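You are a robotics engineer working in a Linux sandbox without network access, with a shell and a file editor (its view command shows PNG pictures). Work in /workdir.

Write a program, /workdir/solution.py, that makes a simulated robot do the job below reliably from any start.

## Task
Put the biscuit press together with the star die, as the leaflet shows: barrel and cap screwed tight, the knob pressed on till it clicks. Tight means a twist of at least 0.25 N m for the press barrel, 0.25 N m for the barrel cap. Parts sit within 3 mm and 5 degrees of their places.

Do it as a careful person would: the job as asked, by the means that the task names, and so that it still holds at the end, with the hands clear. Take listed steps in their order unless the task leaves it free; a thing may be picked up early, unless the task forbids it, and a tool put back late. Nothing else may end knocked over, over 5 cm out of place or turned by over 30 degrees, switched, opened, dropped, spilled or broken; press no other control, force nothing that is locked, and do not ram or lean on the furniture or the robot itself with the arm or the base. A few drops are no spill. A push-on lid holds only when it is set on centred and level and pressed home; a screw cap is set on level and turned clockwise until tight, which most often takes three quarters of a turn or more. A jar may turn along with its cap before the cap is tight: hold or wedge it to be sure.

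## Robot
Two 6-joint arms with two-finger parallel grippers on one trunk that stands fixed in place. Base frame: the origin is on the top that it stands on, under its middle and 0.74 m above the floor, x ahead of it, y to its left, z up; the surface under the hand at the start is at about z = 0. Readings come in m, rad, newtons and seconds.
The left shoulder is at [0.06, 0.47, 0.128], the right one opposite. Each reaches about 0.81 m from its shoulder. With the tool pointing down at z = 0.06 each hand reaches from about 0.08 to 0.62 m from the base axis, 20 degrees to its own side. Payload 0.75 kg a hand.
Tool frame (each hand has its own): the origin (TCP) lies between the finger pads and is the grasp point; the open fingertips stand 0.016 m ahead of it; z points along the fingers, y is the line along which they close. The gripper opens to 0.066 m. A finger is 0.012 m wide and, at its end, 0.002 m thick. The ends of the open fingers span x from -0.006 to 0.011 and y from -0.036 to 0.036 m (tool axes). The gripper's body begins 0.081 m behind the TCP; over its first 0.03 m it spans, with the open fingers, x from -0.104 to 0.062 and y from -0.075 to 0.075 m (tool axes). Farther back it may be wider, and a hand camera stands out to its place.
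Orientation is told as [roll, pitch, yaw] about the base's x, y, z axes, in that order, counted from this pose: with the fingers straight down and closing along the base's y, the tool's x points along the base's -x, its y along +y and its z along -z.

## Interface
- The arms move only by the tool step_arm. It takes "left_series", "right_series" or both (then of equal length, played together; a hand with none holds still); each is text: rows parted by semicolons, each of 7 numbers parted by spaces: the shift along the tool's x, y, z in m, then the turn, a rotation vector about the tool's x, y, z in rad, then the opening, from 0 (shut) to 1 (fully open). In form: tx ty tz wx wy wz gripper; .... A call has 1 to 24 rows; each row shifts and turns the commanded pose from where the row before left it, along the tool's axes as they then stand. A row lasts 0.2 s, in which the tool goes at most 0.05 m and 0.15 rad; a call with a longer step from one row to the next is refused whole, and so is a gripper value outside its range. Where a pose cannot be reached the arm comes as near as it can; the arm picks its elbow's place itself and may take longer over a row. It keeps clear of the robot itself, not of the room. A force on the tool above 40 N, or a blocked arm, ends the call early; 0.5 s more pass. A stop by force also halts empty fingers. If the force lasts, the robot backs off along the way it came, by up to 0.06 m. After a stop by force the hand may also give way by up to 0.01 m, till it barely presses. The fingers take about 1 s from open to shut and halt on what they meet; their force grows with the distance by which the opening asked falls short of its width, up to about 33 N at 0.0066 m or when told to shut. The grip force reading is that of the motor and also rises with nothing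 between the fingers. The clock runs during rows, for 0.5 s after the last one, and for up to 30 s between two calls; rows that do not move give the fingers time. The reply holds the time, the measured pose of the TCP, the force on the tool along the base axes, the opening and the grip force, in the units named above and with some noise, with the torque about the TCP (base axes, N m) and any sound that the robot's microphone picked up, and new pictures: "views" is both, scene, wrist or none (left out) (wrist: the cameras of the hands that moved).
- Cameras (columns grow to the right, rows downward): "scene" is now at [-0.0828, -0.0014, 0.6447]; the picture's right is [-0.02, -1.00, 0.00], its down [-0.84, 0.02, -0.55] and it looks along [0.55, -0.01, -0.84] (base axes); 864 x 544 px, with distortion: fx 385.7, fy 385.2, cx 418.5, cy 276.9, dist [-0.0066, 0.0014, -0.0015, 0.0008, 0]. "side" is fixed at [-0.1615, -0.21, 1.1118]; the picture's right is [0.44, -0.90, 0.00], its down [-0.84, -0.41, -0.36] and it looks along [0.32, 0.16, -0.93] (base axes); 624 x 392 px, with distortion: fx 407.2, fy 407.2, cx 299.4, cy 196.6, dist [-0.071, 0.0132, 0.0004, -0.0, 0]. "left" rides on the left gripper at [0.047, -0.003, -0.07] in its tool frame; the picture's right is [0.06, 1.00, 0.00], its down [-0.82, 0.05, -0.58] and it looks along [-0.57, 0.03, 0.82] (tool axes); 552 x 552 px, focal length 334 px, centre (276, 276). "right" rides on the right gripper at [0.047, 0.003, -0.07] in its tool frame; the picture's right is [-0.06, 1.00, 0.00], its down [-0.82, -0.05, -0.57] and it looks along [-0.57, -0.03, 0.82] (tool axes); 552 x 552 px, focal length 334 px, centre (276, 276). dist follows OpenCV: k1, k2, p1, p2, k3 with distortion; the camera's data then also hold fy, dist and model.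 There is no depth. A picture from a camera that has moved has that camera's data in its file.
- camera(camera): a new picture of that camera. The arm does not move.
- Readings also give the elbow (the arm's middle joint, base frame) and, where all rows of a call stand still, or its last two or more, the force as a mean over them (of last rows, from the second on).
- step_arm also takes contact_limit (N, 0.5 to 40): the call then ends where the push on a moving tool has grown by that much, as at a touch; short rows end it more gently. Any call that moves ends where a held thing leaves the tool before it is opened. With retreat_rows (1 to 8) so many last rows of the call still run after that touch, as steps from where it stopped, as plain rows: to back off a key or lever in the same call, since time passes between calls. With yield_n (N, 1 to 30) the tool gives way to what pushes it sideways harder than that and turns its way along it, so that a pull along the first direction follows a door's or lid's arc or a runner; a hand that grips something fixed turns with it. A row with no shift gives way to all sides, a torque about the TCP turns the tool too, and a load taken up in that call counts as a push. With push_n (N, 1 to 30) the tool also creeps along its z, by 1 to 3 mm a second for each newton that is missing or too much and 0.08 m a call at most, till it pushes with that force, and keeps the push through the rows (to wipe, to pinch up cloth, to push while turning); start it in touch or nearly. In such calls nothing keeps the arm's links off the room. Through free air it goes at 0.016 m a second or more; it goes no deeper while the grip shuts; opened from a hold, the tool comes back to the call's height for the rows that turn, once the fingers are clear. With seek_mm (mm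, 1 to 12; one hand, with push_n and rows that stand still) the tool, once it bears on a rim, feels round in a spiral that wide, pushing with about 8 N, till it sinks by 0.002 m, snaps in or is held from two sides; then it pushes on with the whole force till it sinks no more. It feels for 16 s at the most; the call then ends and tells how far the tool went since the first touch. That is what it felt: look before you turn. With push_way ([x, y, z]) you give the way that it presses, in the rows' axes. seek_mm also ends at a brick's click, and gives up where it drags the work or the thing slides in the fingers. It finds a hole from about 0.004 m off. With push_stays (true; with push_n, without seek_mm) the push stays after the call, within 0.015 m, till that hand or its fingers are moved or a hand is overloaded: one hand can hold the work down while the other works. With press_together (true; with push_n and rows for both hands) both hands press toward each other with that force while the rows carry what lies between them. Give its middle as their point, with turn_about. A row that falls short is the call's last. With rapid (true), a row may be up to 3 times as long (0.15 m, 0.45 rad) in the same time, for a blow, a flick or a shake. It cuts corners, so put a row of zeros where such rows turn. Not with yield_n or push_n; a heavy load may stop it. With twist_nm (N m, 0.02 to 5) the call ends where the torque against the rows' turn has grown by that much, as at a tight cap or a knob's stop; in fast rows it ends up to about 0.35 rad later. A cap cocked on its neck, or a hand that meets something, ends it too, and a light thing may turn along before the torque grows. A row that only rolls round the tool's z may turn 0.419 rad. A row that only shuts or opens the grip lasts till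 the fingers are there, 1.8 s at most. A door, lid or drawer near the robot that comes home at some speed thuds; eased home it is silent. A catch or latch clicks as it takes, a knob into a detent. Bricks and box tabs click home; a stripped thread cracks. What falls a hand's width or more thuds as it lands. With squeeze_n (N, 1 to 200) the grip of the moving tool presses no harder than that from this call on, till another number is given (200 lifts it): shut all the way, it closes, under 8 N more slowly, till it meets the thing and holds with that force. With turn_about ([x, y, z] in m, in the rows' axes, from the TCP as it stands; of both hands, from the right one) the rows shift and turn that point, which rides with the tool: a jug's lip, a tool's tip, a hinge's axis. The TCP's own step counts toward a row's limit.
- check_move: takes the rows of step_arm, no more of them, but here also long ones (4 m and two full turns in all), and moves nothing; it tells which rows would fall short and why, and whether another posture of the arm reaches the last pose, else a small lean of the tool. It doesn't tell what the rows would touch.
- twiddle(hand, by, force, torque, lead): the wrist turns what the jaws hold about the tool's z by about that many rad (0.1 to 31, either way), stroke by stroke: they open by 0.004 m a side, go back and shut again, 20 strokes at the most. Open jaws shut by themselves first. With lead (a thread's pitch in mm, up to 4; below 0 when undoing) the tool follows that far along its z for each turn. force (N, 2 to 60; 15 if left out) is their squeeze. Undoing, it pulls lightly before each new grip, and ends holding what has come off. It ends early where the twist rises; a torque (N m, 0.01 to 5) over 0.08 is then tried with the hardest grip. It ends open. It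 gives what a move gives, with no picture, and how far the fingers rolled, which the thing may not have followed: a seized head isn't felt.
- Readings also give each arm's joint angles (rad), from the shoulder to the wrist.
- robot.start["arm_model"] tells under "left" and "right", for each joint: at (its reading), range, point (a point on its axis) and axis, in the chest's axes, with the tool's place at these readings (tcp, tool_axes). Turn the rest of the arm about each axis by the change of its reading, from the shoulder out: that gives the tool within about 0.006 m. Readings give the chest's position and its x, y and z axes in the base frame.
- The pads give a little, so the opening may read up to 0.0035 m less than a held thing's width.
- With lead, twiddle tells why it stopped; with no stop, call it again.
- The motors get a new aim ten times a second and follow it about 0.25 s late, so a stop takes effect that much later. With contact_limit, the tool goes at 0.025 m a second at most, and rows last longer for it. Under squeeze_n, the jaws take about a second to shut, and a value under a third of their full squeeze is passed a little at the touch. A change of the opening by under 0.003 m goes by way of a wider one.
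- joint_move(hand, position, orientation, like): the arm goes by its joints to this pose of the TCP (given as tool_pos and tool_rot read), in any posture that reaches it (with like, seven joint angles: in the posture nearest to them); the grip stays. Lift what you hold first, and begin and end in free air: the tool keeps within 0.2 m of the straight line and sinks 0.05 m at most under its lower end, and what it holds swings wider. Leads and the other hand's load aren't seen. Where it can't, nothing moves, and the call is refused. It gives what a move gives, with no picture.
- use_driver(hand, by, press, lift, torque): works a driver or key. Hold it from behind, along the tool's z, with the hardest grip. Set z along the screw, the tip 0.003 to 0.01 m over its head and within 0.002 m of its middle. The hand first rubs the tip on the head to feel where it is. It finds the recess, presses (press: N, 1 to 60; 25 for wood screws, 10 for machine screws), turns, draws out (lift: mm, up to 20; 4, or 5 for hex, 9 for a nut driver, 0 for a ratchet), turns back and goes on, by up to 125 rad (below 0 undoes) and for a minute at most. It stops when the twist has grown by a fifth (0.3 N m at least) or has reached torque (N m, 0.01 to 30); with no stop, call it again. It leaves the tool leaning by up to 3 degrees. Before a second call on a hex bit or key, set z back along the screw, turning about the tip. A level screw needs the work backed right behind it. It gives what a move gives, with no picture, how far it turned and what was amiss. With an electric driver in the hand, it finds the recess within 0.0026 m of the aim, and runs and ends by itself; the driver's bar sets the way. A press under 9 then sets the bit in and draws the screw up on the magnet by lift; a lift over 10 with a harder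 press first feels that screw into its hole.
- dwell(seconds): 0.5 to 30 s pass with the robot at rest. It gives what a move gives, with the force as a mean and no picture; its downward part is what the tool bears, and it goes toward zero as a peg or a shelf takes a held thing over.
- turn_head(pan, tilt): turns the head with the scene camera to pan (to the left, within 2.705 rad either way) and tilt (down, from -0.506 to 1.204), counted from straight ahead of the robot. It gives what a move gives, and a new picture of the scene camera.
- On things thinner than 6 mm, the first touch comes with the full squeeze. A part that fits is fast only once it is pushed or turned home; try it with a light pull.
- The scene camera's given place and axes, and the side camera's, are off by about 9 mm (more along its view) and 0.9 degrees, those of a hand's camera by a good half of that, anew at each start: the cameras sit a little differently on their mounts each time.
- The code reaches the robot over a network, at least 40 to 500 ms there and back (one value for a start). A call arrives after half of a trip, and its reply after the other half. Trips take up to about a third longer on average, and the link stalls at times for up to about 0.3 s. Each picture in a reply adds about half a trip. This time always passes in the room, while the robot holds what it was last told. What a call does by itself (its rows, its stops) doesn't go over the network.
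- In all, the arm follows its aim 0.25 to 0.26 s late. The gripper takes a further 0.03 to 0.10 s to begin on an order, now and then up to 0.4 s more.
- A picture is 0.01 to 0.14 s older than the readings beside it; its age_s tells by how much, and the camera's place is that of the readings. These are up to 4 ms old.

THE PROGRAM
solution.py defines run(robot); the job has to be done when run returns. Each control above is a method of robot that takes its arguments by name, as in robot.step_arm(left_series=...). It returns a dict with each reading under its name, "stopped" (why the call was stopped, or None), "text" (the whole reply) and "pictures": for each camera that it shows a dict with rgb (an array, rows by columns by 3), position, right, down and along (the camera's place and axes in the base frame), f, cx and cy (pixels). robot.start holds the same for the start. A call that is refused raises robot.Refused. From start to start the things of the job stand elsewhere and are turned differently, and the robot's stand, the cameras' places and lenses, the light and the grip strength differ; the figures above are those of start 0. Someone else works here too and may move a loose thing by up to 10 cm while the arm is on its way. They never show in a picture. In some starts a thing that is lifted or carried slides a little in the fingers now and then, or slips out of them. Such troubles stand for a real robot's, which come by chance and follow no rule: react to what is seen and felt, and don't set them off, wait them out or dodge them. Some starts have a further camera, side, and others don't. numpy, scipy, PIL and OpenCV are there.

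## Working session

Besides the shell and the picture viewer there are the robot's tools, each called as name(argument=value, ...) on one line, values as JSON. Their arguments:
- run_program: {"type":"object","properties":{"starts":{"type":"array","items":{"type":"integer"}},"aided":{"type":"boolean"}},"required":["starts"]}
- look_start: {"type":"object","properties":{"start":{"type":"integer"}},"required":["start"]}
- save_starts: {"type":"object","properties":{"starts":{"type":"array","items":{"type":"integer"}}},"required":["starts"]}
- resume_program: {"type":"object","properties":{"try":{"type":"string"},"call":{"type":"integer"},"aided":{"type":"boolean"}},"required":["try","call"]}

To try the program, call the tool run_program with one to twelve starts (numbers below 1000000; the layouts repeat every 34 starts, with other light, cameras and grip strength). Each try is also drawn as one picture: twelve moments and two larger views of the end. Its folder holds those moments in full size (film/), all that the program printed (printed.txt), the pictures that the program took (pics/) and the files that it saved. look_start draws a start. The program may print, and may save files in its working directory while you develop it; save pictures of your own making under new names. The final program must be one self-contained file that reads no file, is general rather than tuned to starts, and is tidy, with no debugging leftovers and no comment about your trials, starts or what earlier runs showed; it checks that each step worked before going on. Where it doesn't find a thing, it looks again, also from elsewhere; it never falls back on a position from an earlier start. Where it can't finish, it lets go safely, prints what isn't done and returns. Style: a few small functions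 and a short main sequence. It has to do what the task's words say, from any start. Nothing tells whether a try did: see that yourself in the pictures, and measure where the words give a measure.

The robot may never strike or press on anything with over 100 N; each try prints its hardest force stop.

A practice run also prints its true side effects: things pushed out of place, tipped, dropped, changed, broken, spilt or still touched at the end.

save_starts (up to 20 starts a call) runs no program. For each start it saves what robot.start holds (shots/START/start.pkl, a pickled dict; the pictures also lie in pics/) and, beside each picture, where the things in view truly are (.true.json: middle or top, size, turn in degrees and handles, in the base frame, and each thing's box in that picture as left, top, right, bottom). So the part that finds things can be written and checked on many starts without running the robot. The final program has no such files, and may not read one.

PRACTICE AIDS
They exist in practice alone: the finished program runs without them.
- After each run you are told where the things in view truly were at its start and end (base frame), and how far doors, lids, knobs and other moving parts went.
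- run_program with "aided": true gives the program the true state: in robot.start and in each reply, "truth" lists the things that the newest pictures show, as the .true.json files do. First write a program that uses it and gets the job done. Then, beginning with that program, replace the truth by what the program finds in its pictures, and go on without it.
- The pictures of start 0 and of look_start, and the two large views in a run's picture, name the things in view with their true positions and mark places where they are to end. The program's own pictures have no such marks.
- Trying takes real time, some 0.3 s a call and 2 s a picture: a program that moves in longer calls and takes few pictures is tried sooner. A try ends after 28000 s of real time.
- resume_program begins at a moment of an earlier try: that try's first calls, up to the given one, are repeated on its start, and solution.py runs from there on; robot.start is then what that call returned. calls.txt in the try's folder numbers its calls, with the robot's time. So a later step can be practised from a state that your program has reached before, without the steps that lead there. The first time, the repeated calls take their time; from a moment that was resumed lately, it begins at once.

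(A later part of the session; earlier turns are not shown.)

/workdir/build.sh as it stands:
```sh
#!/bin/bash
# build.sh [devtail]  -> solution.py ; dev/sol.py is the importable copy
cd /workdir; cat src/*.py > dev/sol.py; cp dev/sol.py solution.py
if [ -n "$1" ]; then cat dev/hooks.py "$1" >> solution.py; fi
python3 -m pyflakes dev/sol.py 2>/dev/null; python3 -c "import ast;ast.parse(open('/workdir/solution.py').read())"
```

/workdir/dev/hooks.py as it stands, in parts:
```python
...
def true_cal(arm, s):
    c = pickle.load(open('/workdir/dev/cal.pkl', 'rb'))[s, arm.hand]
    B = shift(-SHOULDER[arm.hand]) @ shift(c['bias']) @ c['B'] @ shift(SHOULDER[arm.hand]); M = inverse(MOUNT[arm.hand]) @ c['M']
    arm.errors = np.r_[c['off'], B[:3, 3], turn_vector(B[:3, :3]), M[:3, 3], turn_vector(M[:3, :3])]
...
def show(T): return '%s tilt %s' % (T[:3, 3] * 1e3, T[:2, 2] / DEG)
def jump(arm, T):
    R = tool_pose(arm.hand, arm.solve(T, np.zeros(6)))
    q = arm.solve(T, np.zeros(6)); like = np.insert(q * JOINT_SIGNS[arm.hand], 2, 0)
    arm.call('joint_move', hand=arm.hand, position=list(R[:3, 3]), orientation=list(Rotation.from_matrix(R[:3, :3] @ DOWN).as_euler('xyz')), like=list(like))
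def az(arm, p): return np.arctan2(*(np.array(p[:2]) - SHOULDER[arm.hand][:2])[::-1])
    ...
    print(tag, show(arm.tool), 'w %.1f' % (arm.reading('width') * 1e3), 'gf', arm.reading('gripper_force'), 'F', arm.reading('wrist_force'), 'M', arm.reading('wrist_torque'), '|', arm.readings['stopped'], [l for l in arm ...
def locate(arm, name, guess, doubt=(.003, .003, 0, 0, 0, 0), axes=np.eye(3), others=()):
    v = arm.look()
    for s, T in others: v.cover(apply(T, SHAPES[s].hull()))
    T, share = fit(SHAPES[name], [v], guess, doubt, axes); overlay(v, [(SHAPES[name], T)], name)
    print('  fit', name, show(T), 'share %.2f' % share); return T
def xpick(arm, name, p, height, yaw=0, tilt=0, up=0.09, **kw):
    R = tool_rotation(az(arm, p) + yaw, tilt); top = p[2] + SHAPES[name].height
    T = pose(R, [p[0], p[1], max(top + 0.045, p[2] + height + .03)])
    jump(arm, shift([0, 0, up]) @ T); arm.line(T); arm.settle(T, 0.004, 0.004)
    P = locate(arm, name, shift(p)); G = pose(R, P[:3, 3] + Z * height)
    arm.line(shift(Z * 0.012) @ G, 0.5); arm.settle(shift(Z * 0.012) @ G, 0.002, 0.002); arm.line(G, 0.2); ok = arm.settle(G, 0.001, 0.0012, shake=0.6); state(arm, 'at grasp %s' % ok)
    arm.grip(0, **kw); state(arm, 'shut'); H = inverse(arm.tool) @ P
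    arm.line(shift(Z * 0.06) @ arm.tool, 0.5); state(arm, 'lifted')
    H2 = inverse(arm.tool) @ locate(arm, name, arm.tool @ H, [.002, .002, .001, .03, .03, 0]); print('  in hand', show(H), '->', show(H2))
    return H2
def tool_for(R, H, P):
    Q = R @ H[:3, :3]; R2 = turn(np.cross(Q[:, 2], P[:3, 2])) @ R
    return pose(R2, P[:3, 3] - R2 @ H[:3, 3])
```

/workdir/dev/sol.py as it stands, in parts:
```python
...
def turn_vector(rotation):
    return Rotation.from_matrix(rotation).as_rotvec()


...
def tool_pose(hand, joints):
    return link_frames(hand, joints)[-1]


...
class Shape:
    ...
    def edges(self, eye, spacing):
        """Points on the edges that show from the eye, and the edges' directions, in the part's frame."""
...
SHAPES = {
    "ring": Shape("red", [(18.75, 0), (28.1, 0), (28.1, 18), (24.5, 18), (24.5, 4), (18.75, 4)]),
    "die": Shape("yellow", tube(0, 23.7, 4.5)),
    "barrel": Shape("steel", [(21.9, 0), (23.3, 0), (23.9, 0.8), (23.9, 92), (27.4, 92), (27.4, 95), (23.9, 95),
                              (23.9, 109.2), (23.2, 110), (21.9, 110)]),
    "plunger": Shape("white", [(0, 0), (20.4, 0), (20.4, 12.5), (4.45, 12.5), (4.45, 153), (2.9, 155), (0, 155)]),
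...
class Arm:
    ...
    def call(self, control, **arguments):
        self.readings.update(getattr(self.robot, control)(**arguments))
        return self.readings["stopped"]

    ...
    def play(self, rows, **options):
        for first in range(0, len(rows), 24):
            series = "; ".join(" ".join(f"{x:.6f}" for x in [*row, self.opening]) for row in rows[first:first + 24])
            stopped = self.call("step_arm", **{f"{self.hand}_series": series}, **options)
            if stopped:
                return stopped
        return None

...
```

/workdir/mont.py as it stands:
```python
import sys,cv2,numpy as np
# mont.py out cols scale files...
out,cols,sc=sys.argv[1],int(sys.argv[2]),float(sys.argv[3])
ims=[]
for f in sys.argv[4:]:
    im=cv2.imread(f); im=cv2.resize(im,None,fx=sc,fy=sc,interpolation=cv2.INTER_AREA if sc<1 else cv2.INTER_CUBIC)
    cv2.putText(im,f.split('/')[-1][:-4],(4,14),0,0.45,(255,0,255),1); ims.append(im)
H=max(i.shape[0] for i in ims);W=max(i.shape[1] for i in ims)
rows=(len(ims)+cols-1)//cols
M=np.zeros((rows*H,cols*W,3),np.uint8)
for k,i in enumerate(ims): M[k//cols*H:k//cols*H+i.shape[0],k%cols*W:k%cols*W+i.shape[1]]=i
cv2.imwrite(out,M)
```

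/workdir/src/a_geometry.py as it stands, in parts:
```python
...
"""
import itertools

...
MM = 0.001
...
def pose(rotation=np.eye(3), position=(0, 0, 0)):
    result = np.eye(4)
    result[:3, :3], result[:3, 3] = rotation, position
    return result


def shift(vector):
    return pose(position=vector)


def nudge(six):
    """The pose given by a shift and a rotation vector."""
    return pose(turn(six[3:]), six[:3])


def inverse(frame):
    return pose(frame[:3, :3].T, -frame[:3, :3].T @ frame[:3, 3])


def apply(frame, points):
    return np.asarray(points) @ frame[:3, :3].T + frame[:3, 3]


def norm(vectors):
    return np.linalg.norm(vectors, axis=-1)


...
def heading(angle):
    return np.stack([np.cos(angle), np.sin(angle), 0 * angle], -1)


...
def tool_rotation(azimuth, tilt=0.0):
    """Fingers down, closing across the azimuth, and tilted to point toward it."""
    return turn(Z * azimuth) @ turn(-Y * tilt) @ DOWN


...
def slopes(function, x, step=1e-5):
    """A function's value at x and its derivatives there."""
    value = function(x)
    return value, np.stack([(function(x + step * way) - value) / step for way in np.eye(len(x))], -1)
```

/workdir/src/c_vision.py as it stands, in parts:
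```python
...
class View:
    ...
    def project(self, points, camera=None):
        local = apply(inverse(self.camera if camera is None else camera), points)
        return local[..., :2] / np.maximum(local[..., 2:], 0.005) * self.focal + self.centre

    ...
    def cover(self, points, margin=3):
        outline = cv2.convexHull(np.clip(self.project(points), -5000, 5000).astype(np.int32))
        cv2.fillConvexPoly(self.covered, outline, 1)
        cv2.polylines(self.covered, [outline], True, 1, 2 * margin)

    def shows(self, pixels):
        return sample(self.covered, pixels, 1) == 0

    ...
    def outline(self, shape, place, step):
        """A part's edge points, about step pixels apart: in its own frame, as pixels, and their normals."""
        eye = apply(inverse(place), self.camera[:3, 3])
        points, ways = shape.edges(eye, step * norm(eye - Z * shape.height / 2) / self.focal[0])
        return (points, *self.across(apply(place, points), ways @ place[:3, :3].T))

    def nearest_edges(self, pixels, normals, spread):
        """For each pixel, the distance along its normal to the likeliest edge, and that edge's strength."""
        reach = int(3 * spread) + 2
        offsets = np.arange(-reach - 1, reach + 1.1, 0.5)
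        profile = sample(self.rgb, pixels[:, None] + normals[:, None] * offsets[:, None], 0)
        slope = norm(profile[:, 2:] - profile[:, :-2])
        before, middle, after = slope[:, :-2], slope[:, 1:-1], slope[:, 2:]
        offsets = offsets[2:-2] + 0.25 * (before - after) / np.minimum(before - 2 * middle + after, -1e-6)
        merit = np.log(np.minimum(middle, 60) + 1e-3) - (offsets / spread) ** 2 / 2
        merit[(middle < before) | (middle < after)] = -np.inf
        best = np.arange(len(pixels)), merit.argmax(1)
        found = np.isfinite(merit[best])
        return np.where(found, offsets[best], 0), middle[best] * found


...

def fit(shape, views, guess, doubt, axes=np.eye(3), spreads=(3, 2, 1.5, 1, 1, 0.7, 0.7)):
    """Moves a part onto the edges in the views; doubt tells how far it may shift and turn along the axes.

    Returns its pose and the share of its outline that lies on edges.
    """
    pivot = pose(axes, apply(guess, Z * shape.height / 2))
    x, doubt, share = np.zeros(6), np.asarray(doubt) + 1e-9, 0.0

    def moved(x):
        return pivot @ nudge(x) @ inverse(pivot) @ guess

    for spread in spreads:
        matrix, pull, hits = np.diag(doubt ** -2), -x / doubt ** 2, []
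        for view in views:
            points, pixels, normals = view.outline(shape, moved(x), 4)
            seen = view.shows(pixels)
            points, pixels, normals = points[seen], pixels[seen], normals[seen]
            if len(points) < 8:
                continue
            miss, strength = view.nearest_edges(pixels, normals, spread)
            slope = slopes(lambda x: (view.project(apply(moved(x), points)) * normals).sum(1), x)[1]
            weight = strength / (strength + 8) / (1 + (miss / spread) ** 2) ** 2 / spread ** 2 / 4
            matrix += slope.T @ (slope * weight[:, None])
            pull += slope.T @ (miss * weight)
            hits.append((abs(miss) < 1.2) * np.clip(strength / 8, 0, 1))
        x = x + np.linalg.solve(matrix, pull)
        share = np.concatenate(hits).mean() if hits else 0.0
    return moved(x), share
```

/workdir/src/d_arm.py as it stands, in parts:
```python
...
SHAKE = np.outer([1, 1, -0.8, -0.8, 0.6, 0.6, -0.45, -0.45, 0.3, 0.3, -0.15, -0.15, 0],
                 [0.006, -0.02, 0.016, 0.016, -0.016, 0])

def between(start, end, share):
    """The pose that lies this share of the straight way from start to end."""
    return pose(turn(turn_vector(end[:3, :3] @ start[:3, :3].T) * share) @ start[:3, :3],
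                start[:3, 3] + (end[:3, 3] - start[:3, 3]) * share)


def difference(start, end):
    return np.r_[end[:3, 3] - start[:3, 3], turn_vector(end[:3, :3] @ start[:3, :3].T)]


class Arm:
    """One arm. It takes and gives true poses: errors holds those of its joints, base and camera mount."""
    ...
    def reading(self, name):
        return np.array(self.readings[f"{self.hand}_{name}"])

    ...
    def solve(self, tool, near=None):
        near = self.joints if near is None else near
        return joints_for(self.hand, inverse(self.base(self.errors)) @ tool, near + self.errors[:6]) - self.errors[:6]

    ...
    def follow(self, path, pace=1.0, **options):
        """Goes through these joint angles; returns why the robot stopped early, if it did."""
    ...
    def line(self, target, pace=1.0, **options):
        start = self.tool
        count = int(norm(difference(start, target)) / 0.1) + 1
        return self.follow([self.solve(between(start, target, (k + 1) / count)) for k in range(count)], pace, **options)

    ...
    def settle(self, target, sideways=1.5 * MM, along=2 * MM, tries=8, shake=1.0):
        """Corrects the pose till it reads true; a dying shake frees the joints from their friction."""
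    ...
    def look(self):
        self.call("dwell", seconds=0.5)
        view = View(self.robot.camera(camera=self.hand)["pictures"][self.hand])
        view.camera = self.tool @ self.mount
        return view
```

View /workdir/v/a.png

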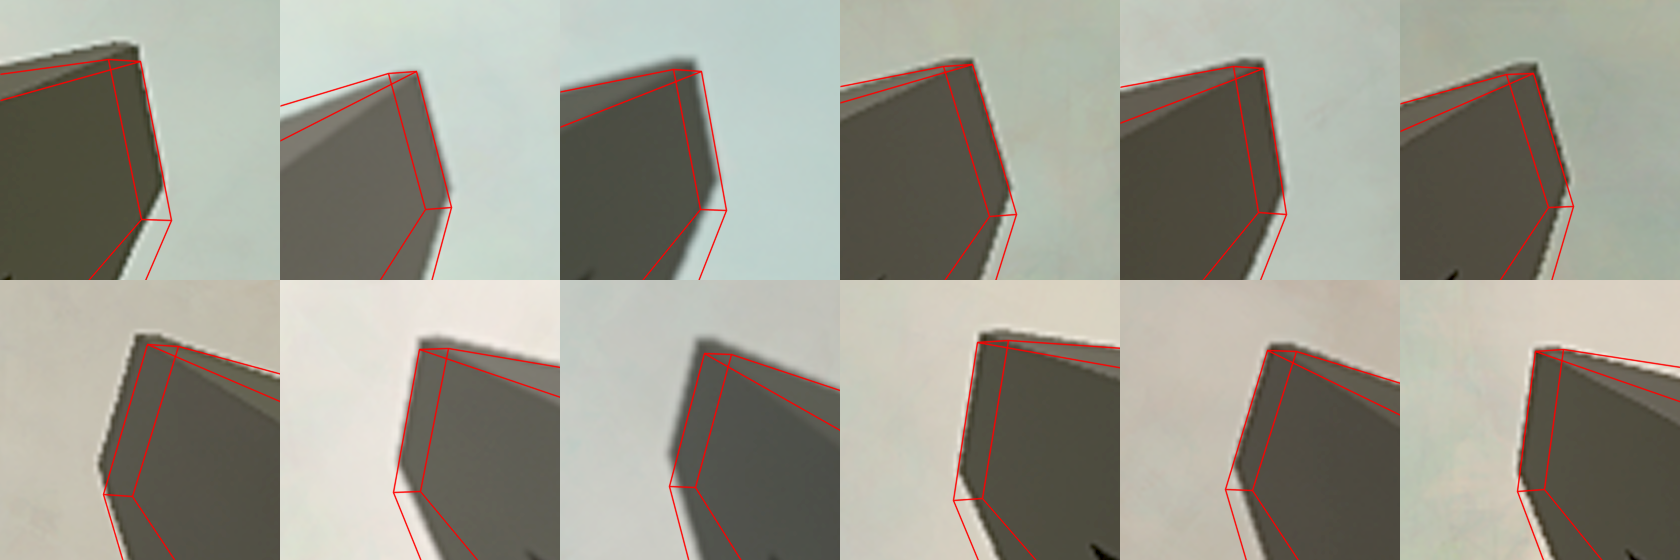

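```bash
cd /workdir; python3 - <<'EOF'
s=open('src/c_vision.py').read()
s=s.replace('''    def nearest_edges(self''','''    @functools.cached_property
    def edge_maps(self):
        """For eight directions of the normal, how near each pixel is to a clear edge (0 to 1)."""
        dx, dy = (cv2.Sobel(self.rgb, -1, *order) / 8 for order in ((1, 0), (0, 1)))
        normals = heading(np.arange(8) * np.pi / 8).astype(np.float32)
        slope = np.array([norm(dx * nx + dy * ny) for nx, ny, _ in normals])
        maps = np.clip(slope / 4 - 0.25, 0, 1) * np.clip((slope / (slope.max(0) + 1e-3) - 0.85) * 10, 0, 1)
        for k, normal in enumerate(normals[:, 1::-1].round().astype(int)):
            maps[k] *= slope[k] >= np.maximum(np.roll(slope[k], normal, (0, 1)), np.roll(slope[k], -normal, (0, 1)))
            maps[k] = cv2.GaussianBlur(cv2.dilate(maps[k], np.ones((3, 3))), (0, 0), 0.8)
        return maps

    def support(self, pixels, normals):
        """Over the last axis: how much edge lies under these pixels, and how many of them show."""
        column, row = np.moveaxis(np.clip(pixels + 0.5, 0, np.array(self.covered.shape[::-1]) - 1).astype(int), -1, 0)
        way = np.round(np.arctan2(normals[:, 1], normals[:, 0]) * 8 / np.pi).astype(int) % 8
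        seen = 1 - self.covered[row, column]
        return np.array([(self.edge_maps[way, row, column] * seen).sum(-1), seen.sum(-1)])

    def nearest_edges(self''')
i=s.index('def fit(')
s=s[:i]+'''def scan(shape, views, place, shifts):
    """How well the part's outline lies on edges after each of these shifts."""
    found, seen, count = np.zeros((3, len(shifts)))
    for view in views:
        points, _, normals = view.outline(shape, place, 4)
        support = view.support(view.project(apply(place, points) + shifts[:, None]), normals)
        found, seen, count = found + support[0], seen + support[1], count + len(points)
    return (found + 0.3 * (count - seen)) / count


def fit(shape, views, guess, doubt, pivot, x=np.zeros(6)):
    """Moves a part onto the edges nearby; doubt tells how far it may shift and turn in the pivot's frame.

    Returns its pose and the share of its outline that lies on edges.
    """
    doubt, share = np.asarray(doubt) + 1e-9, 0.0

    def moved(x):
        return pivot @ nudge(x) @ inverse(pivot) @ guess

    for spread in (3, 2, 1.5, 1, 1, 0.7, 0.7):
        matrix, pull, hits = np.diag(doubt ** -2), -x / doubt ** 2, []
        for view in views:
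            points, pixels, normals = view.outline(shape, moved(x), 4)
            seen = view.shows(pixels)
            points, pixels, normals = points[seen], pixels[seen], normals[seen]
            if len(points) < 8:
                continue
            miss, strength = view.nearest_edges(pixels, normals, spread)
            slope = slopes(lambda x: (view.project(apply(moved(x), points)) * normals).sum(1), x)[1]
            weight = strength / (strength + 8) / (1 + (miss / spread) ** 2) ** 2 / spread ** 2 / 4
            matrix += slope.T @ (slope * weight[:, None])
            pull += slope.T @ (miss * weight)
            hits.append((abs(miss) < 1.2) * np.clip(strength / 8, 0, 1))
        x = x + np.linalg.solve(matrix, pull)
        share = np.concatenate(hits).mean() if hits else 0.0
    return moved(x), share


def locate(shape, views, guess, doubt, pivot=None):
    """Like fit, but it first searches as far as three times the doubt."""
    pivot = shift(guess[:3, 3]) if pivot is None else pivot
    steps = [np.linspace(-3 * size, 3 * size, 1 + 2 * min(int(size / (0.3 * MM)), 20)) for size in doubt[:3]]
    shifts = np.array(list(itertools.product(*steps)))
    scores, results = scan(shape, views, guess, shifts @ pivot[:3, :3].T), []
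    for _ in range(3):
        best = shifts[scores.argmax()]
        results.append(fit(shape, views, guess, doubt, pivot, np.r_[best, 0, 0, 0]))
        scores[norm(shifts - best) < 2 * MM] = 0
    return max(results, key=lambda result: result[1])
'''
open('src/c_vision.py','w').write(s)
s=open('src/a_geometry.py').read().replace('import itertools','import functools\nimport itertools');open('src/a_geometry.py','w').write(s)
s=open('src/d_arm.py').read()
s=s.replace('''def between(''','''def corners(*ranges):
    return np.array(list(itertools.product(*ranges)), float)


def fingers(width):
    """The corners of the two fingers in the tool's frame: four at the tip, then four at the root."""
    finger = np.vstack([corners((-3, 9), (0, 2), [16.5]), corners((-28, 28), (5, 29), [-55])]) * MM + Y * width / 2
    return [finger, finger * [1, -1, 1]]


def between(''',1)
s=s.replace('''        view.camera = self.tool @ self.mount
''','''        view.camera = self.tool @ self.mount
        for finger in fingers(self.reading("width")):
            view.cover(apply(self.tool, finger), 6)
''')
open('src/d_arm.py','w').write(s)
s=open('dev/hooks.py').read()
s=s.replace("def locate(arm, name, guess, doubt=(.003, .003, 0, 0, 0, 0), axes=np.eye(3), others=()):","def xloc(arm, name, guess, doubt=(.003, .003, 0, 0, 0, 0), pivot=None, others=()):").replace("T, share = fit(SHAPES[name], [v], guess, doubt, axes)","T, share = locate(SHAPES[name], [v], guess, doubt, pivot)").replace("P = locate(arm","P = xloc(arm").replace("locate(arm, name, arm.tool @ H, [.002, .002, .001, .03, .03, 0])","xloc(arm, name, arm.tool @ H, HELD, arm.tool)")
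s+="HELD = [.0015, .0006, .0015, .01, .03, 0]\n"
s=s.replace("G = pose(R, P[:3, 3] + Z * height)","G = pose(R, P[:3, 3] + Z * height) @ shift(-X * dx)").replace("up=0.09,","up=0.09, dx=0,")
open('dev/hooks.py','w').write(s)
EOF
cat > dev/e5.py <<'EOF'
def run(robot):
    readings = dict(robot.start); arm = Arm(robot, 'left', readings); true_cal(arm, 0); other = Arm(robot, 'right', readings)
    jump(other, pose(tool_rotation(0), [.3, -.47, .25]))
    H = xpick(arm, 'barrel', [.408, .281, 0], 0.096, dx=.001)
    ring = shift([.178, -.004, 0]); R = tool_rotation(az(arm, [.178, -.004]))
    T = tool_for(R, H, shift([0.0, 0, .03]) @ ring); arm.follow([arm.solve(shift([0, 0, .03]) @ T), arm.solve(T)]); arm.settle(T, .004, .004)
    for trial in range(12):
        T = tool_for(R, H, shift([0.0, 0, .022]) @ ring) @ shift([-.025, 0, -.008]); arm.line(T); arm.settle(T, .003, .003)
        H = inverse(arm.tool) @ xloc(arm, 'barrel', arm.tool @ H, HELD, arm.tool); print('  H', show(H))
        ring = xloc(arm, 'ring', ring, others=[('barrel', arm.tool @ H)])
        T = tool_for(R, H, shift(Z * .022) @ ring); arm.line(T, .3)
        for k in range(12):
            e = difference(arm.tool @ H, shift(Z * .022) @ ring)
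            if norm(e[:2]) < .0006 and abs(e[2]) < .0015: break
            arm.follow(arm.solve(between(arm.tool, T, 1 if k < 2 else .7)) + SHAKE * .6)
        print('  settled', k, show(inverse(ring) @ arm.tool @ H))
        T = shift(-Z * .009) @ T
        if trial % 3 == 0: arm.follow(arm.solve(T) + SHAKE * .6)
        elif trial % 3 == 1: arm.line(T)
        else:
            q0 = arm.joints; q1 = arm.solve(T); arm.follow([q0 + (q1 - q0) * (k + 1) / 12 + np.array([.004, -.012, .01, .01, -.01, 0]) * (-1) ** (k // 2) for k in range(12)] + [q1])
        print('  mode', trial % 3, 'down', show(inverse(ring) @ arm.tool @ H), arm.reading('wrist_force'))
        t = {t['name']: t for t in robot.camera(camera='scene')['truth']}; print('      TRUE', t['press barrel']['centre'], t['die ring']['centre'])
        arm.line(shift(Z * .022) @ arm.tool, .3)
EOF
./build.sh dev/e5.py
```

```text
(no output)
```

resume_program(try="007_start0", call=52, aided=true)

```text
start 0: the program ran to its end; ended at 703 s after 255 calls; force stops 0; side effects: press barrel is still touched; picture: runs/011_start0/film.png
truly, at the start (base frame, m): die ring middle [0.174, -0.003, 0.009], turned 113.0 degrees; star die middle [0.178, -0.185, 0.019], turned 90.0 degrees; plunger middle [0.084, 0.276, 0.078], turned -90.0 degrees; finger grip middle [0.288, -0.16, 0.019], turned -90.0 degrees; stop sleeve middle [0.048, -0.088, 0.012], turned -167.0 degrees; press barrel middle [0.408, 0.281, 0.055], turned 87.0 degrees; barrel cap middle [0.189, 0.296, 0.016], turned -111.0 degrees; plunger knob middle [0.096, 0.035, 0.015], turned 46.0 degrees; ribbon die middle [0.178, -0.26, 0.019], turned 90.0 degrees; yellow t-shirt middle [0.2, -0.693, 0.011]; barrel board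 middle [0.238, 0.22, 0.004], turned -90.0 degrees; die board middle [0.238, -0.185, 0.008], turned -90.0 degrees
truly, at the end (base frame, m): die ring middle [0.154, 0.069, 0.009], turned 113.0 degrees; star die middle [0.154, 0.068, 0.007], turned 94.0 degrees; plunger middle [0.084, 0.276, 0.078], turned -90.0 degrees; finger grip middle [0.288, -0.16, 0.019], turned -90.0 degrees; stop sleeve middle [0.048, -0.088, 0.012], turned -167.0 degrees; press barrel middle [0.162, 0.018, 0.079], turned 38.0 degrees; barrel cap middle [0.189, 0.296, 0.016], turned -111.0 degrees; plunger knob middle [0.096, 0.035, 0.015], turned 46.0 degrees; flower die middle [0.178, -0.11, 0.019], turned 90.0 degrees; die board middle [0.238, -0.185, 0.008], turned -90.0 degrees; barrel board middle [0.238, 0.22, 0.004], turned -90.0 degrees; ribbon die middle [0.178, -0.26, 0.019], turned 90.0 degrees; press leaflet middle [0.501, 0.013, 0.133], turned -86.0 degrees; yellow t-shirt middle [0.2, -0.693, 0.011]
0.46 -1.86 17.27] tilt [-0.11  0.55] [ 0.3 -3.4  2.1]
      TRUE [0.18, -0.003, 0.071] [0.16, 0.051, 0.009]
  fit barrel [183.21 -26.77  27.92] tilt [ 0.21 -0.91] share 0.91
  H [ 7.16 -0.14 94.7 ] tilt [-3.28 -0.21]
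  fit ring [175.12   4.27   0.  ] tilt [0. 0.] share 0.15
  settled 1 [-0.14  0.54 23.07] tilt [-0.33  0.4 ]
  mode 2 down [-1.02 -2.17 25.38] tilt [0.04 0.95] [-0.8  2.8 -0.4]
      TRUE [0.175, 0.003, 0.081] [0.158, 0.056, 0.009]
  fit barrel [181.52 -18.16  31.42] tilt [ 0.11 -0.32] share 0.93
  H [ 6.72 -0.11 94.1 ] tilt [-3.17 -0.21]
  fit ring [182.45   6.75   0.  ] tilt [0. 0.] share 0.19
  settled 5 [ 0.16  0.1  22.25] tilt [ 0.   -0.01]
  mode 0 down [ 0.14 -0.38 13.74] tilt [-0.04  0.1 ] [ 0.2 -2.   1.5]
      TRUE [0.183, 0.007, 0.068] [0.158, 0.056, 0.009]
  fit barrel [189.04 -17.88  28.72] tilt [-0.09 -0.04] share 0.93
  H [ 6.93  0.05 94.24] tilt [-3.25 -0.28]
  fit ring [177.1   11.21   0.  ] tilt [0. 0.] share 0.16
  settled 11 [ 0.68  0.93 22.23] tilt [-0.05 -0.24]
  mode 1 down [ 1.18 -1.37 18.1 ] tilt [-0.2   0.32] [ 1.2 -3.1  2.8]
      TRUE [0.178, 0.01, 0.073] [0.156, 0.061, 0.009]
  fit barrel [183.3  -11.97  30.12] tilt [-0.09  0.02] share 0.93
  H [ 7.    0.12 94.16] tilt [-3.23 -0.31]
  fit ring [178.7   2.8   0. ] tilt [0. 0.] share 0.19
  settled 5 [-0.23  0.4  23.17] tilt [0.02 0.07]
  mode 2 down [-1.13 -1.49 13.64] tilt [ 0.09 -0.18] [ 0.1 -1.9  0.9]
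      TRUE [0.178, 0.001, 0.069] [0.156, 0.061, 0.009]
  fit barrel [185.47 -21.35  31.56] tilt [-0.06 -0.09] share 0.92
  H [ 7.2  -0.   94.31] tilt [-3.26 -0.28]
  fit ring [173.39   6.32   0.  ] tilt [0. 0.] share 0.14
  settled 11 [ 0.09 -0.08 20.93] tilt [-0.02 -0.  ]
  mode 0 down [-0.57  0.38 14.83] tilt [-0.04  0.13] [-2.8  6.7 -2.2]
      TRUE [0.174, 0.007, 0.07] [0.156, 0.061, 0.009]
  fit barrel [180.22 -18.36  30.03] tilt [-0.13  0.  ] share 0.94
  H [ 6.96  0.08 94.05] tilt [-3.25 -0.36]
  fit ring [168.04  10.79   0.  ] tilt [0. 0.] share 0.14
  settled 11 [ 0.37 -0.57 22.21] tilt [-0.06  0.01]
  mode 1 down [ 0.88 -0.99 16.92] tilt [-0.2   0.36] [ 0.9 -4.8  2.5]
      TRUE [0.169, 0.01, 0.072] [0.155, 0.063, 0.009]
  fit barrel [174.65 -12.74  29.71] tilt [-0.04 -0.31] share 0.92
  H [ 6.96  0.11 94.1 ] tilt [-3.23 -0.44]
  fit ring [161.93  15.67   0.  ] tilt [0. 0.] share 0.15
  settled 5 [ 0.37 -0.14 20.88] tilt [-0.02  0.02]
  mode 2 down [-1.3  -0.45 14.54] tilt [0.2  0.01] [-1.3  1.9  0.1]
      TRUE [0.162, 0.016, 0.069] [0.154, 0.068, 0.009]
```

```bash
cd /workdir; head -42 runs/011_start0/printed.txt | cut -c1-200; python3 mont.py v/a.png 4 0.8 runs/011_start0/o0[1-8]*.png
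```

```text
  fit barrel [407.33 280.41   0.  ] tilt [ 0. -0.] share 0.93
at grasp True [408.99 280.07  95.32] tilt [-0.07  0.01] w 66.0 gf 0.0 F [-4.8  2.6 -2.1] M [-0.03 -0.26  0.01] | None []
shut [409.19 279.97  95.32] tilt [-0.04 -0.01] w 51.6 gf 32.9 F [ 1.8 -2.4  5. ] M [0.19 0.24 0.01] | None []
lifted [408.29 280.71 140.6 ] tilt [-1.81  0.97] w 51.6 gf 32.7 F [ 0.9  0.  -5.9] M [-0.23 -0.24  0.  ] | None []
  fit barrel [403.34 282.5   46.3 ] tilt [ 1.79 -0.98] share 0.94
  in hand [ 1.8  -0.45 95.32] tilt [ 0.03 -0.03] -> [ 1.83 -0.77 94.42] tilt [ 0.01 -0.02]
  fit barrel [186.43 -27.85  27.99] tilt [-0.16 -0.17] share 0.94
  H [ 1.92 -0.43 95.1 ] tilt [-0.02 -0.04]
  fit ring [176.72  -4.45   0.  ] tilt [0. 0.] share 0.69
  settled 11 [-0.18 -0.8  22.17] tilt [0.06 0.12]
  mode 0 down [ 1.11 -1.99 17.9 ] tilt [-0.31  0.67] [ 0.6 -1.6  6.1]
      TRUE [0.178, -0.005, 0.073] [0.171, 0.013, 0.009]
  fit barrel [184.06 -27.53  32.95] tilt [-0.1  -0.49] share 0.75
  H [ 3.63 -0.4  94.3 ] tilt [-0.64 -0.05]
  fit ring [172.34   4.27   0.  ] tilt [0. 0.] share 0.42
  settled 3 [-0.1   0.01 22.93] tilt [-0.1   0.28]
  mode 1 down [ 0.84 -3.61 21.59] tilt [-0.29  1.02] [ 0.8 -4.   2.4]
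      TRUE [0.174, 0.001, 0.076] [0.167, 0.023, 0.009]
  fit barrel [177.8  -19.5   27.91] tilt [ 0.05 -0.7 ] share 0.94
  H [ 3.3  -0.45 94.59] tilt [-1.01 -0.06]
  fit ring [170.56  12.54   0.  ] tilt [0. 0.] share 0.40
  settled 9 [-0.22 -0.01 22.54] tilt [-0.01 -0.05]
  mode 2 down [ 0.82 -3.01 18.  ] tilt [-0.07  0.52] [-0.2  0.6  4.4]
      TRUE [0.172, 0.011, 0.073] [0.16, 0.047, 0.009]
  fit barrel [175.37  -9.97  29.09] tilt [ 0.8  -0.78] share 0.68
  H [ 4.61 -1.19 93.65] tilt [-1.77  0.35]
  fit ring [177.74   3.53   0.  ] tilt [0. 0.] share 0.28
  settled 6 [-0.5  0.1 23.3] tilt [0.15 0.13]
  mode 0 down [ 1.74 -2.97 18.73] tilt [-0.4   0.85] [-1.8  8.4  1.6]
      TRUE [0.181, 0.003, 0.073] [0.16, 0.049, 0.009]
  fit barrel [184.37 -18.83  28.79] tilt [-0.06 -1.22] share 0.68
  H [ 6.34 -0.71 93.48] tilt [-2.71  0.05]
  fit ring [178.8   -1.64   0.  ] tilt [0. 0.] share 0.23
  settled 7 [ 0.27  0.36 21.2 ] tilt [ 0.03 -0.04]
  mode 1 down [ 0.46 -1.86 17.27] tilt [-0.11  0.55] [ 0.3 -3.4  2.1]
      TRUE [0.18, -0.003, 0.071] [0.16, 0.051, 0.009]
  fit barrel [183.21 -26.77  27.92] tilt [ 0.21 -0.91] share 0.91
  H [ 7.16 -0.14 94.7 ] tilt [-3.28 -0.21]
  fit ring [175.12   4.27   0.  ] tilt [0. 0.] share 0.15
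  settled 1 [-0.14  0.54 23.07] tilt [-0.33  0.4 ]
  mode 2 down [-1.02 -2.17 25.38] tilt [0.04 0.95] [-0.8  2.8 -0.4]
      TRUE [0.175, 0.003, 0.081] [0.158, 0.056, 0.009]
```

View /workdir/v/a.png

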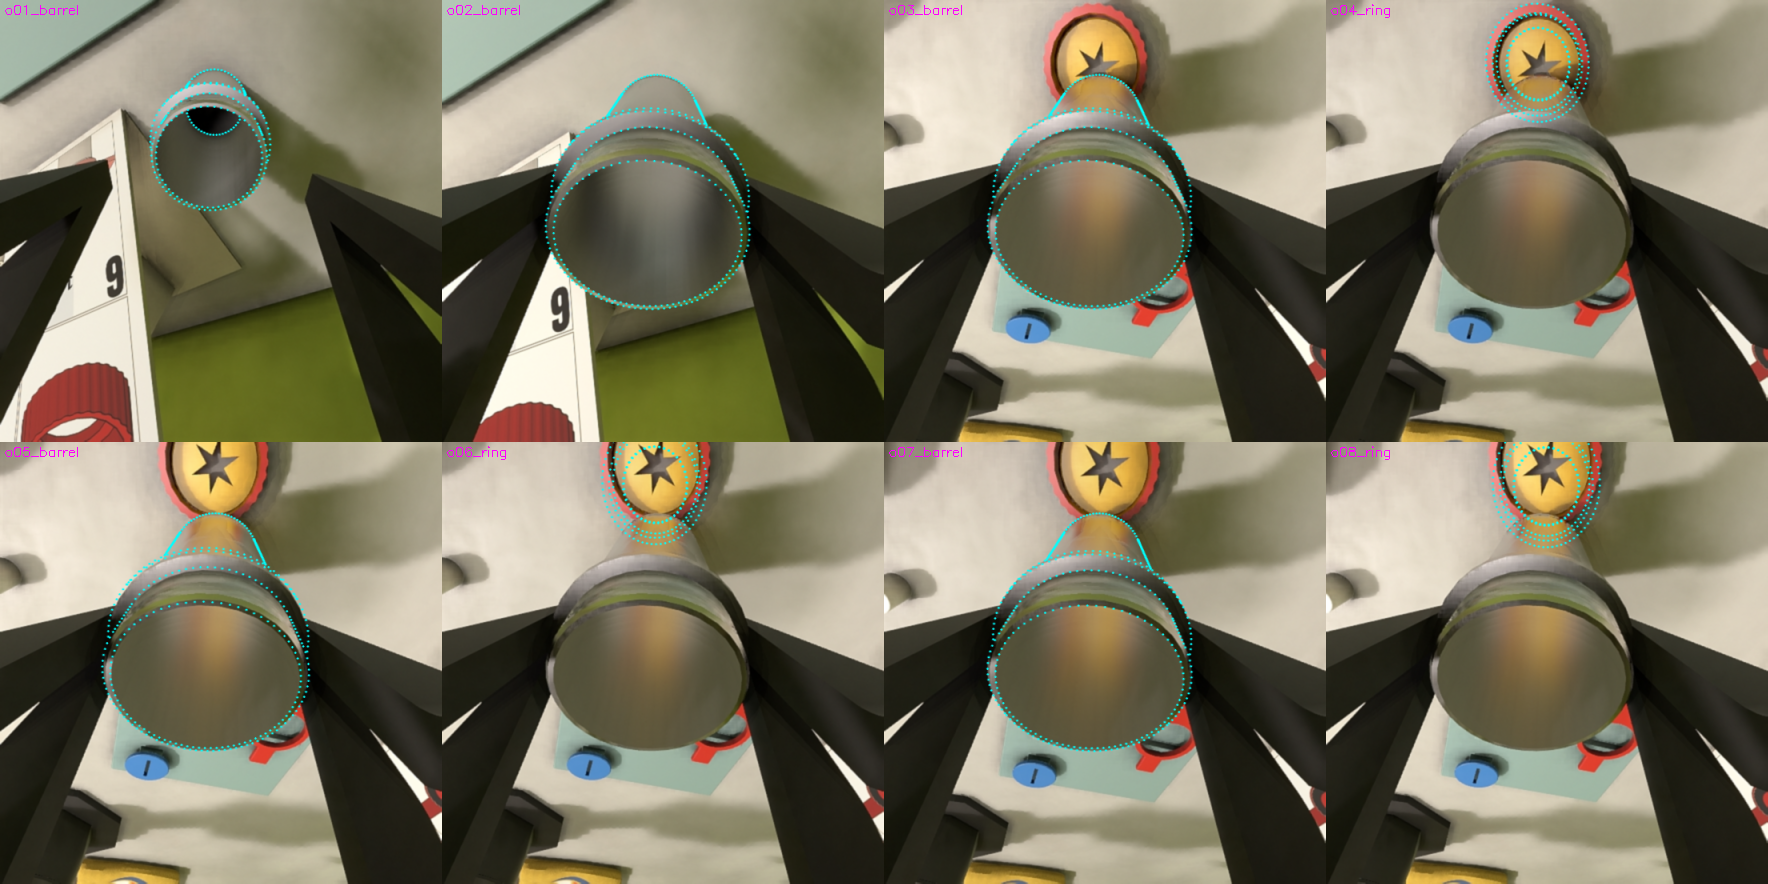

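```bash
cd /workdir; cat > dev/e6.py <<'EOF'
def run(robot):
    readings = dict(robot.start); arm = Arm(robot, 'right', readings); h = 'right'
    T = pose(tool_rotation(az(arm, [.22, -.03])), [.22, -.03, .13]); jump(arm, T); q0 = arm.solve(T); cmd = [T]
    def send(qs, **kw):
        rows = []
        for q in qs:
            B = tool_pose(h, q); s = inverse(cmd[0]) @ B; rows.append([*s[:3, 3], *turn_vector(s[:3, :3])]); cmd[0] = B
        arm.play(rows, **kw); return (arm.joints - qs[-1]) * 1e3
    np.set_printoptions(precision=1)
    one = np.array([1, 1, 1, 1, 1, 1.])
    for amp, n in ((.06, 1), (.06, 4), (.06, 12), (.03, 1), (.03, 8), (.015, 1)):
        for sg in (1, -1):
            E = []; F = []
            for k in range(5):
                send([q0 + sg * one * .04, q0 - sg * one * (amp) , q0 - sg * one * amp, q0 - sg * one * amp])
                E.append(send([q0 - sg * one * amp * (1 - (i + 1) / n) for i in range(n)]))
                arm.call('dwell', seconds=3); F.append((arm.joints - q0) * 1e3)
            print('amp', amp, 'n', n, 'sg', sg, 'mean', np.mean(E, 0), 'sd', np.std(E, 0), 'after 3s', np.mean(F, 0), np.std(F, 0))
    print('staircase')
    send([q0 - one * .05, q0 - one * .05]); send([q0]); 
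    for k in range(1, 16): print(send([q0 + one * .002 * k]) + 2 * k)
    for k in range(14, -8, -1): print(k * 2, send([q0 + one * .002 * k]) + 2 * k)
EOF
./build.sh dev/e6.py
```

```text
(no output)
```

run_program(starts=[0], aided=true)

```text
start 0: the program crashed; ended at 3 s after 2 calls; force stops 0; side effects: none; picture: runs/012_start0/film.png
truly, at the start (base frame, m): die ring middle [0.174, -0.003, 0.009], turned 113.0 degrees; star die middle [0.178, -0.185, 0.019], turned 90.0 degrees; plunger middle [0.084, 0.276, 0.078], turned -90.0 degrees; finger grip middle [0.288, -0.16, 0.019], turned -90.0 degrees; stop sleeve middle [0.048, -0.088, 0.012], turned -167.0 degrees; press barrel middle [0.408, 0.281, 0.055], turned 87.0 degrees; barrel cap middle [0.189, 0.296, 0.016], turned -111.0 degrees; plunger knob middle [0.096, 0.035, 0.015], turned 46.0 degrees; ribbon die middle [0.178, -0.26, 0.019], turned 90.0 degrees; yellow t-shirt middle [0.2, -0.693, 0.011]; barrel board middle [0.238, 0.22, 0.004], turned -90.0 degrees; die board middle [0.238, -0.185, 0.008], turned -90.0 degrees
truly, at the end (base frame, m): die ring middle [0.174, -0.003, 0.009], turned 113.0 degrees; star die middle [0.178, -0.185, 0.019], turned 90.0 degrees; plunger middle [0.084, 0.276, 0.078], turned -90.0 degrees; finger grip middle [0.288, -0.16, 0.019], turned -90.0 degrees; stop sleeve middle [0.048, -0.088, 0.012], turned -167.0 degrees; press barrel middle [0.408, 0.281, 0.055], turned 87.0 degrees; barrel cap middle [0.189, 0.296, 0.016], turned -111.0 degrees; plunger knob middle [0.096, 0.035, 0.015], turned 46.0 degrees; flower die middle [0.178, -0.11, 0.019], turned 90.0 degrees; die board middle [0.238, -0.185, 0.008], turned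 -90.0 degrees; ribbon die middle [0.178, -0.26, 0.019], turned 90.0 degrees; press leaflet middle [0.494, 0.018, 0.133], turned -85.0 degrees; barrel board middle [0.238, 0.22, 0.004], turned -90.0 degrees
Traceback (most recent call last):
  File "solution.py", line 541, in run
    send([q0 + sg * one * .04, q0 - sg * one * (amp) , q0 - sg * one * amp, q0 - sg * one * amp])
    ~~~~^^^^^^^^^^^^^^^^^^^^^^^^^^^^^^^^^^^^^^^^^^^^^^^^^^^^^^^^^^^^^^^^^^^^^^^^^^^^^^^^^^^^^^^^^
  File "solution.py", line 534, in send
    arm.play(rows, **kw); return (arm.joints - qs[-1]) * 1e3
    ~~~~~~~~^^^^^^^^^^^^
  File "solution.py", line 451, in play
    stopped = self.call("step_arm", **{f"{self.hand}_series": series}, **options)
  File "solution.py", line 407, in call
    self.readings.update(getattr(self.robot, control)(**arguments))
                         ~~~~~~~~~~~~~~~~~~~~~~~~~~~~^^^^^^^^^^^^^
Refused: row 2 steps farther than a row can; nothing moved
```

```bash
cd /workdir; python3 - <<'EOF'
s=open('dev/e6.py').read()
s=s.replace("send([q0 + sg * one * .04, q0 - sg","send([q0 + sg * one * .03, q0, q0 - sg * one * .015, q0 - sg").replace("((.06, 1), (.06, 4), (.06, 12),","((.05, 1), (.05, 4), (.05, 12),").replace("send([q0 - one * .05, q0 - one * .05]); send([q0]); ","send([q0 - one * .04, q0 - one * .04]); send([q0]); ").replace("one = np.array([1, 1, 1, 1, 1, 1.])","one = np.array([1, 1, -1, 1, 1, 1.])").replace("(arm.joints - qs[-1]) * 1e3","(arm.joints - qs[-1]) * 1e3 * one").replace("(arm.joints - q0) * 1e3)","(arm.joints - q0) * 1e3 * one)")
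open('dev/e6.py','w').write(s)
EOF
./build.sh dev/e6.py
```

```text
(no output)
```

run_program(starts=[0], aided=true)

```text
start 0: the program ran to its end; ended at 477 s after 220 calls; force stops 0; side effects: none; picture: runs/013_start0/film.png
truly, at the start (base frame, m): die ring middle [0.174, -0.003, 0.009], turned 113.0 degrees; star die middle [0.178, -0.185, 0.019], turned 90.0 degrees; plunger middle [0.084, 0.276, 0.078], turned -90.0 degrees; finger grip middle [0.288, -0.16, 0.019], turned -90.0 degrees; stop sleeve middle [0.048, -0.088, 0.012], turned -167.0 degrees; press barrel middle [0.408, 0.281, 0.055], turned 87.0 degrees; barrel cap middle [0.189, 0.296, 0.016], turned -111.0 degrees; plunger knob middle [0.096, 0.035, 0.015], turned 46.0 degrees; ribbon die middle [0.178, -0.26, 0.019], turned 90.0 degrees; yellow t-shirt middle [0.2, -0.693, 0.011]; barrel board middle [0.238, 0.22, 0.004], turned -90.0 degrees; die board middle [0.238, -0.185, 0.008], turned -90.0 degrees
truly, at the end (base frame, m): die ring middle [0.174, -0.003, 0.009], turned 113.0 degrees; star die middle [0.178, -0.185, 0.019], turned 90.0 degrees; plunger middle [0.084, 0.276, 0.078], turned -90.0 degrees; finger grip middle [0.288, -0.16, 0.019], turned -90.0 degrees; stop sleeve middle [0.048, -0.088, 0.012], turned -167.0 degrees; press barrel middle [0.408, 0.281, 0.055], turned 87.0 degrees; barrel cap middle [0.189, 0.296, 0.016], turned -111.0 degrees; plunger knob middle [0.096, 0.035, 0.015], turned 46.0 degrees; flower die middle [0.178, -0.11, 0.019], turned 90.0 degrees; die board middle [0.238, -0.185, 0.008], turned -90.0 degrees; ribbon die middle [0.178, -0.26, 0.019], turned 90.0 degrees; press leaflet middle [0.494, 0.018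, 0.133], turned -85.0 degrees; barrel board middle [0.238, 0.22, 0.004], turned -90.0 degrees
  1.7 1.8 2.6] after 3s [ -4.3   6.7 -13.7  -2.3  -7.3  -6.2] [1.3 2.1 2.7 1.5 2.3 2.6]
amp 0.05 n 12 sg -1 mean [ 0.  50.6  2.6  2.2  3.9 -1. ] sd [1.2 1.9 2.  1.4 3.1 1.3] after 3s [-1.2 48.   0.4  2.3  2.9 -1.4] [1.8 1.7 2.  1.1 2.9 2. ]
amp 0.03 n 1 sg 1 mean [ -8.5  16.4 -21.8  -2.1 -10.6 -11.8] sd [0.9 2.4 6.4 1.  4.1 2.4] after 3s [ -7.4  16.9 -17.8  -0.7  -9.  -11.2] [1.2 2.3 6.9 1.  4.2 3.1]
amp 0.03 n 1 sg -1 mean [-4.6 38.6 -3.2  4.1 -3.6 -4. ] sd [1.6 1.4 0.6 1.3 1.9 1.8] after 3s [-5.3 37.1 -6.4  2.7 -5.8 -4.8] [1.4 1.4 0.3 2.3 2.1 2. ]
amp 0.03 n 8 sg 1 mean [-10.6  20.4 -14.4  -1.1  -9.  -12.8] sd [1.2 0.7 2.8 1.9 1.6 2.9] after 3s [ -9.3  20.7 -10.8  -0.3  -7.5 -12.8] [1.  0.9 2.7 2.1 1.5 2.9]
amp 0.03 n 8 sg -1 mean [-2.7 38.3  0.5  3.2 -1.5 -5.6] sd [0.8 1.9 1.7 1.  2.6 2. ] after 3s [-3.8 37.1 -1.9  3.3 -2.4 -5.6] [0.6 1.6 1.9 0.8 2.5 2. ]
amp 0.015 n 1 sg 1 mean [-10.3  30.3 -14.6  -3.1 -11.8 -10. ] sd [1.2 2.  2.9 1.  1.9 1.1] after 3s [ -9.5  29.7 -11.9  -2.2 -10.3 -10. ] [1.3 2.  3.1 1.1 2.7 1.1]
amp 0.015 n 1 sg -1 mean [-7.4 26.1 -3.   2.9 -2.1 -7.4] sd [0.9 0.6 5.5 1.7 1.6 1.5] after 3s [-8.3 25.9 -4.   2.1 -2.9 -7.4] [1.1 0.7 3.7 2.3 0.9 1.5]
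staircase
[ -9.   10.8 -18.2  -2.  -11.6 -10. ]
[ -7.8  11.  -16.8   1.7 -11.2 -10. ]
[ -6.7  15.9  -8.1   2.1  -2.7 -10. ]
[-4.2 17.2 -5.3  2.9 -1.  -7. ]
[-0.5 18.2 -4.7  2.8 -0.4 -3. ]
[ 0.4 24.1  2.6 10.2  7.9 -3. ]
[ 2.7 25.9  4.8  9.9  9.3 -2. ]
[ 4.8 26.   4.9  9.9  9.1 -0. ]
[ 6.3 27.9  5.8 11.7  9.3  2. ]
[ 7.8 33.1 12.  20.9 16.8  9. ]
[ 8.1 33.8 12.8 21.  15.9  9. ]
[ 9.9 33.5 11.9 21.  14.7 10. ]
[14.3 35.7 13.  20.7 17.8 14. ]
[17.6 38.  13.9 21.3 17.9 16. ]
[20.3 37.9 14.8 20.7 18.9 19. ]
28 [20.9 38.3 15.9 21.  19.7 19. ]
26 [20.6 38.6 17.  20.9 20.3 19. ]
24 [18.  38.8 17.3 21.5 20.  17. ]
22 [17.  39.2 17.7 21.  19.5 16. ]
20 [15.3 39.  17.7 19.1 19.6 14. ]
18 [10.3 39.5 17.4 19.1 19.5 10. ]
16 [ 8.8 39.3 14.2 19.3 11.6  7. ]
14 [ 7.3 38.9 11.6 17.1  9.4  7. ]
12 [ 5.3 39.2 11.6 17.1  9.3  5. ]
10 [ 5.1 39.1  5.1 10.1  2.   5. ]
8 [ 1.9 39.5  4.7 10.4  2.1  3. ]
6 [-1.  38.4  3.8  9.6  1.4 -0. ]
4 [-2.1 38.1  2.6  5.   0.9 -2. ]
2 [-1.9 38.   2.3  3.1  1.2 -2. ]
0 [-5.3 38.2 -2.4  0.3 -5.2 -3. ]
-2 [-7.  37.8 -3.3  0.  -5.9 -5. ]
-4 [-10.8  37.2  -4.6   0.1  -5.5  -9. ]
-6 [-12.5  37.   -5.3  -0.2  -6.4 -10. ]
-8 [-15.4  36.5  -5.5  -1.7  -6.  -12. ]
-10 [-17.2  35.9 -16.   -2.6 -16.4 -23. ]
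-12 [-19.   35.9 -16.3 -10.  -20.1 -24. ]
-14 [-19.3  35.2 -17.  -10.1 -20.8 -24. ]
```

```bash
cd /workdir; cat > dev/e7.py <<'EOF'
def run(robot):
    readings = dict(robot.start); arm = Arm(robot, 'right', readings); h = 'right'
    T = pose(tool_rotation(az(arm, [.22, -.03])), [.22, -.03, .13]); jump(arm, T); cmd = [T]; log = {}
    def send(xs):
        rows = []
        for x in xs:
            B = T @ nudge(np.array(x, float)); s = inverse(cmd[0]) @ B; rows.append([*s[:3, 3], *turn_vector(s[:3, :3])]); cmd[0] = B
        arm.play(rows); D = inverse(T) @ arm.tool
        return np.r_[np.array(xs[-1]), D[:3, 3], turn_vector(D[:3, :3]), arm.joints - arm.solve(cmd[0]), arm.reading('wrist_force') / 1e3] * 1e3
    for ax, st in ((4, .0015), (3, .0015), (5, .0015), (0, .0005), (1, .0005), (2, .001)):
        e = np.eye(6)[ax]; send([-e * st * 30] * 2); send([e * 0] * 2)
        log[ax] = [send([e * st * k]) for k in list(range(1, 25)) + list(range(23, -10, -1))]
    for ax in (0, 1, 2):
        e = np.eye(6)[ax]; L = []
        for k in range(8): send([-e * .03] * 3); L.append(send([-e * .02, -e * .01, e * 0]))
        log['r%d' % ax] = L
    log['still'] = [send([np.zeros(6)]) for k in range(20)]
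    pickle.dump(log, open('log.pkl', 'wb'))
EOF
./build.sh dev/e7.py
```

```text
(no output)
```

run_program(starts=[0], aided=true)

```text
start 0: the program ran to its end; ended at 419 s after 423 calls; force stops 0; side effects: none; picture: runs/014_start0/film.png
truly, at the start (base frame, m): die ring middle [0.174, -0.003, 0.009], turned 113.0 degrees; star die middle [0.178, -0.185, 0.019], turned 90.0 degrees; plunger middle [0.084, 0.276, 0.078], turned -90.0 degrees; finger grip middle [0.288, -0.16, 0.019], turned -90.0 degrees; stop sleeve middle [0.048, -0.088, 0.012], turned -167.0 degrees; press barrel middle [0.408, 0.281, 0.055], turned 87.0 degrees; barrel cap middle [0.189, 0.296, 0.016], turned -111.0 degrees; plunger knob middle [0.096, 0.035, 0.015], turned 46.0 degrees; ribbon die middle [0.178, -0.26, 0.019], turned 90.0 degrees; yellow t-shirt middle [0.2, -0.693, 0.011]; barrel board middle [0.238, 0.22, 0.004], turned -90.0 degrees; die board middle [0.238, -0.185, 0.008], turned -90.0 degrees
truly, at the end (base frame, m): die ring middle [0.174, -0.003, 0.009], turned 113.0 degrees; star die middle [0.178, -0.185, 0.019], turned 90.0 degrees; plunger middle [0.084, 0.276, 0.078], turned -90.0 degrees; finger grip middle [0.288, -0.16, 0.019], turned -90.0 degrees; stop sleeve middle [0.048, -0.088, 0.012], turned -167.0 degrees; press barrel middle [0.408, 0.281, 0.055], turned 87.0 degrees; barrel cap middle [0.189, 0.296, 0.016], turned -111.0 degrees; plunger knob middle [0.096, 0.035, 0.015], turned 46.0 degrees; flower die middle [0.178, -0.11, 0.019], turned 90.0 degrees; die board middle [0.238, -0.185, 0.008], turned -90.0 degrees; ribbon die middle [0.178, -0.26, 0.019], turned 90.0 degrees; press leaflet middle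 [0.494, 0.018, 0.133], turned -85.0 degrees; barrel board middle [0.238, 0.22, 0.004], turned -90.0 degrees
```

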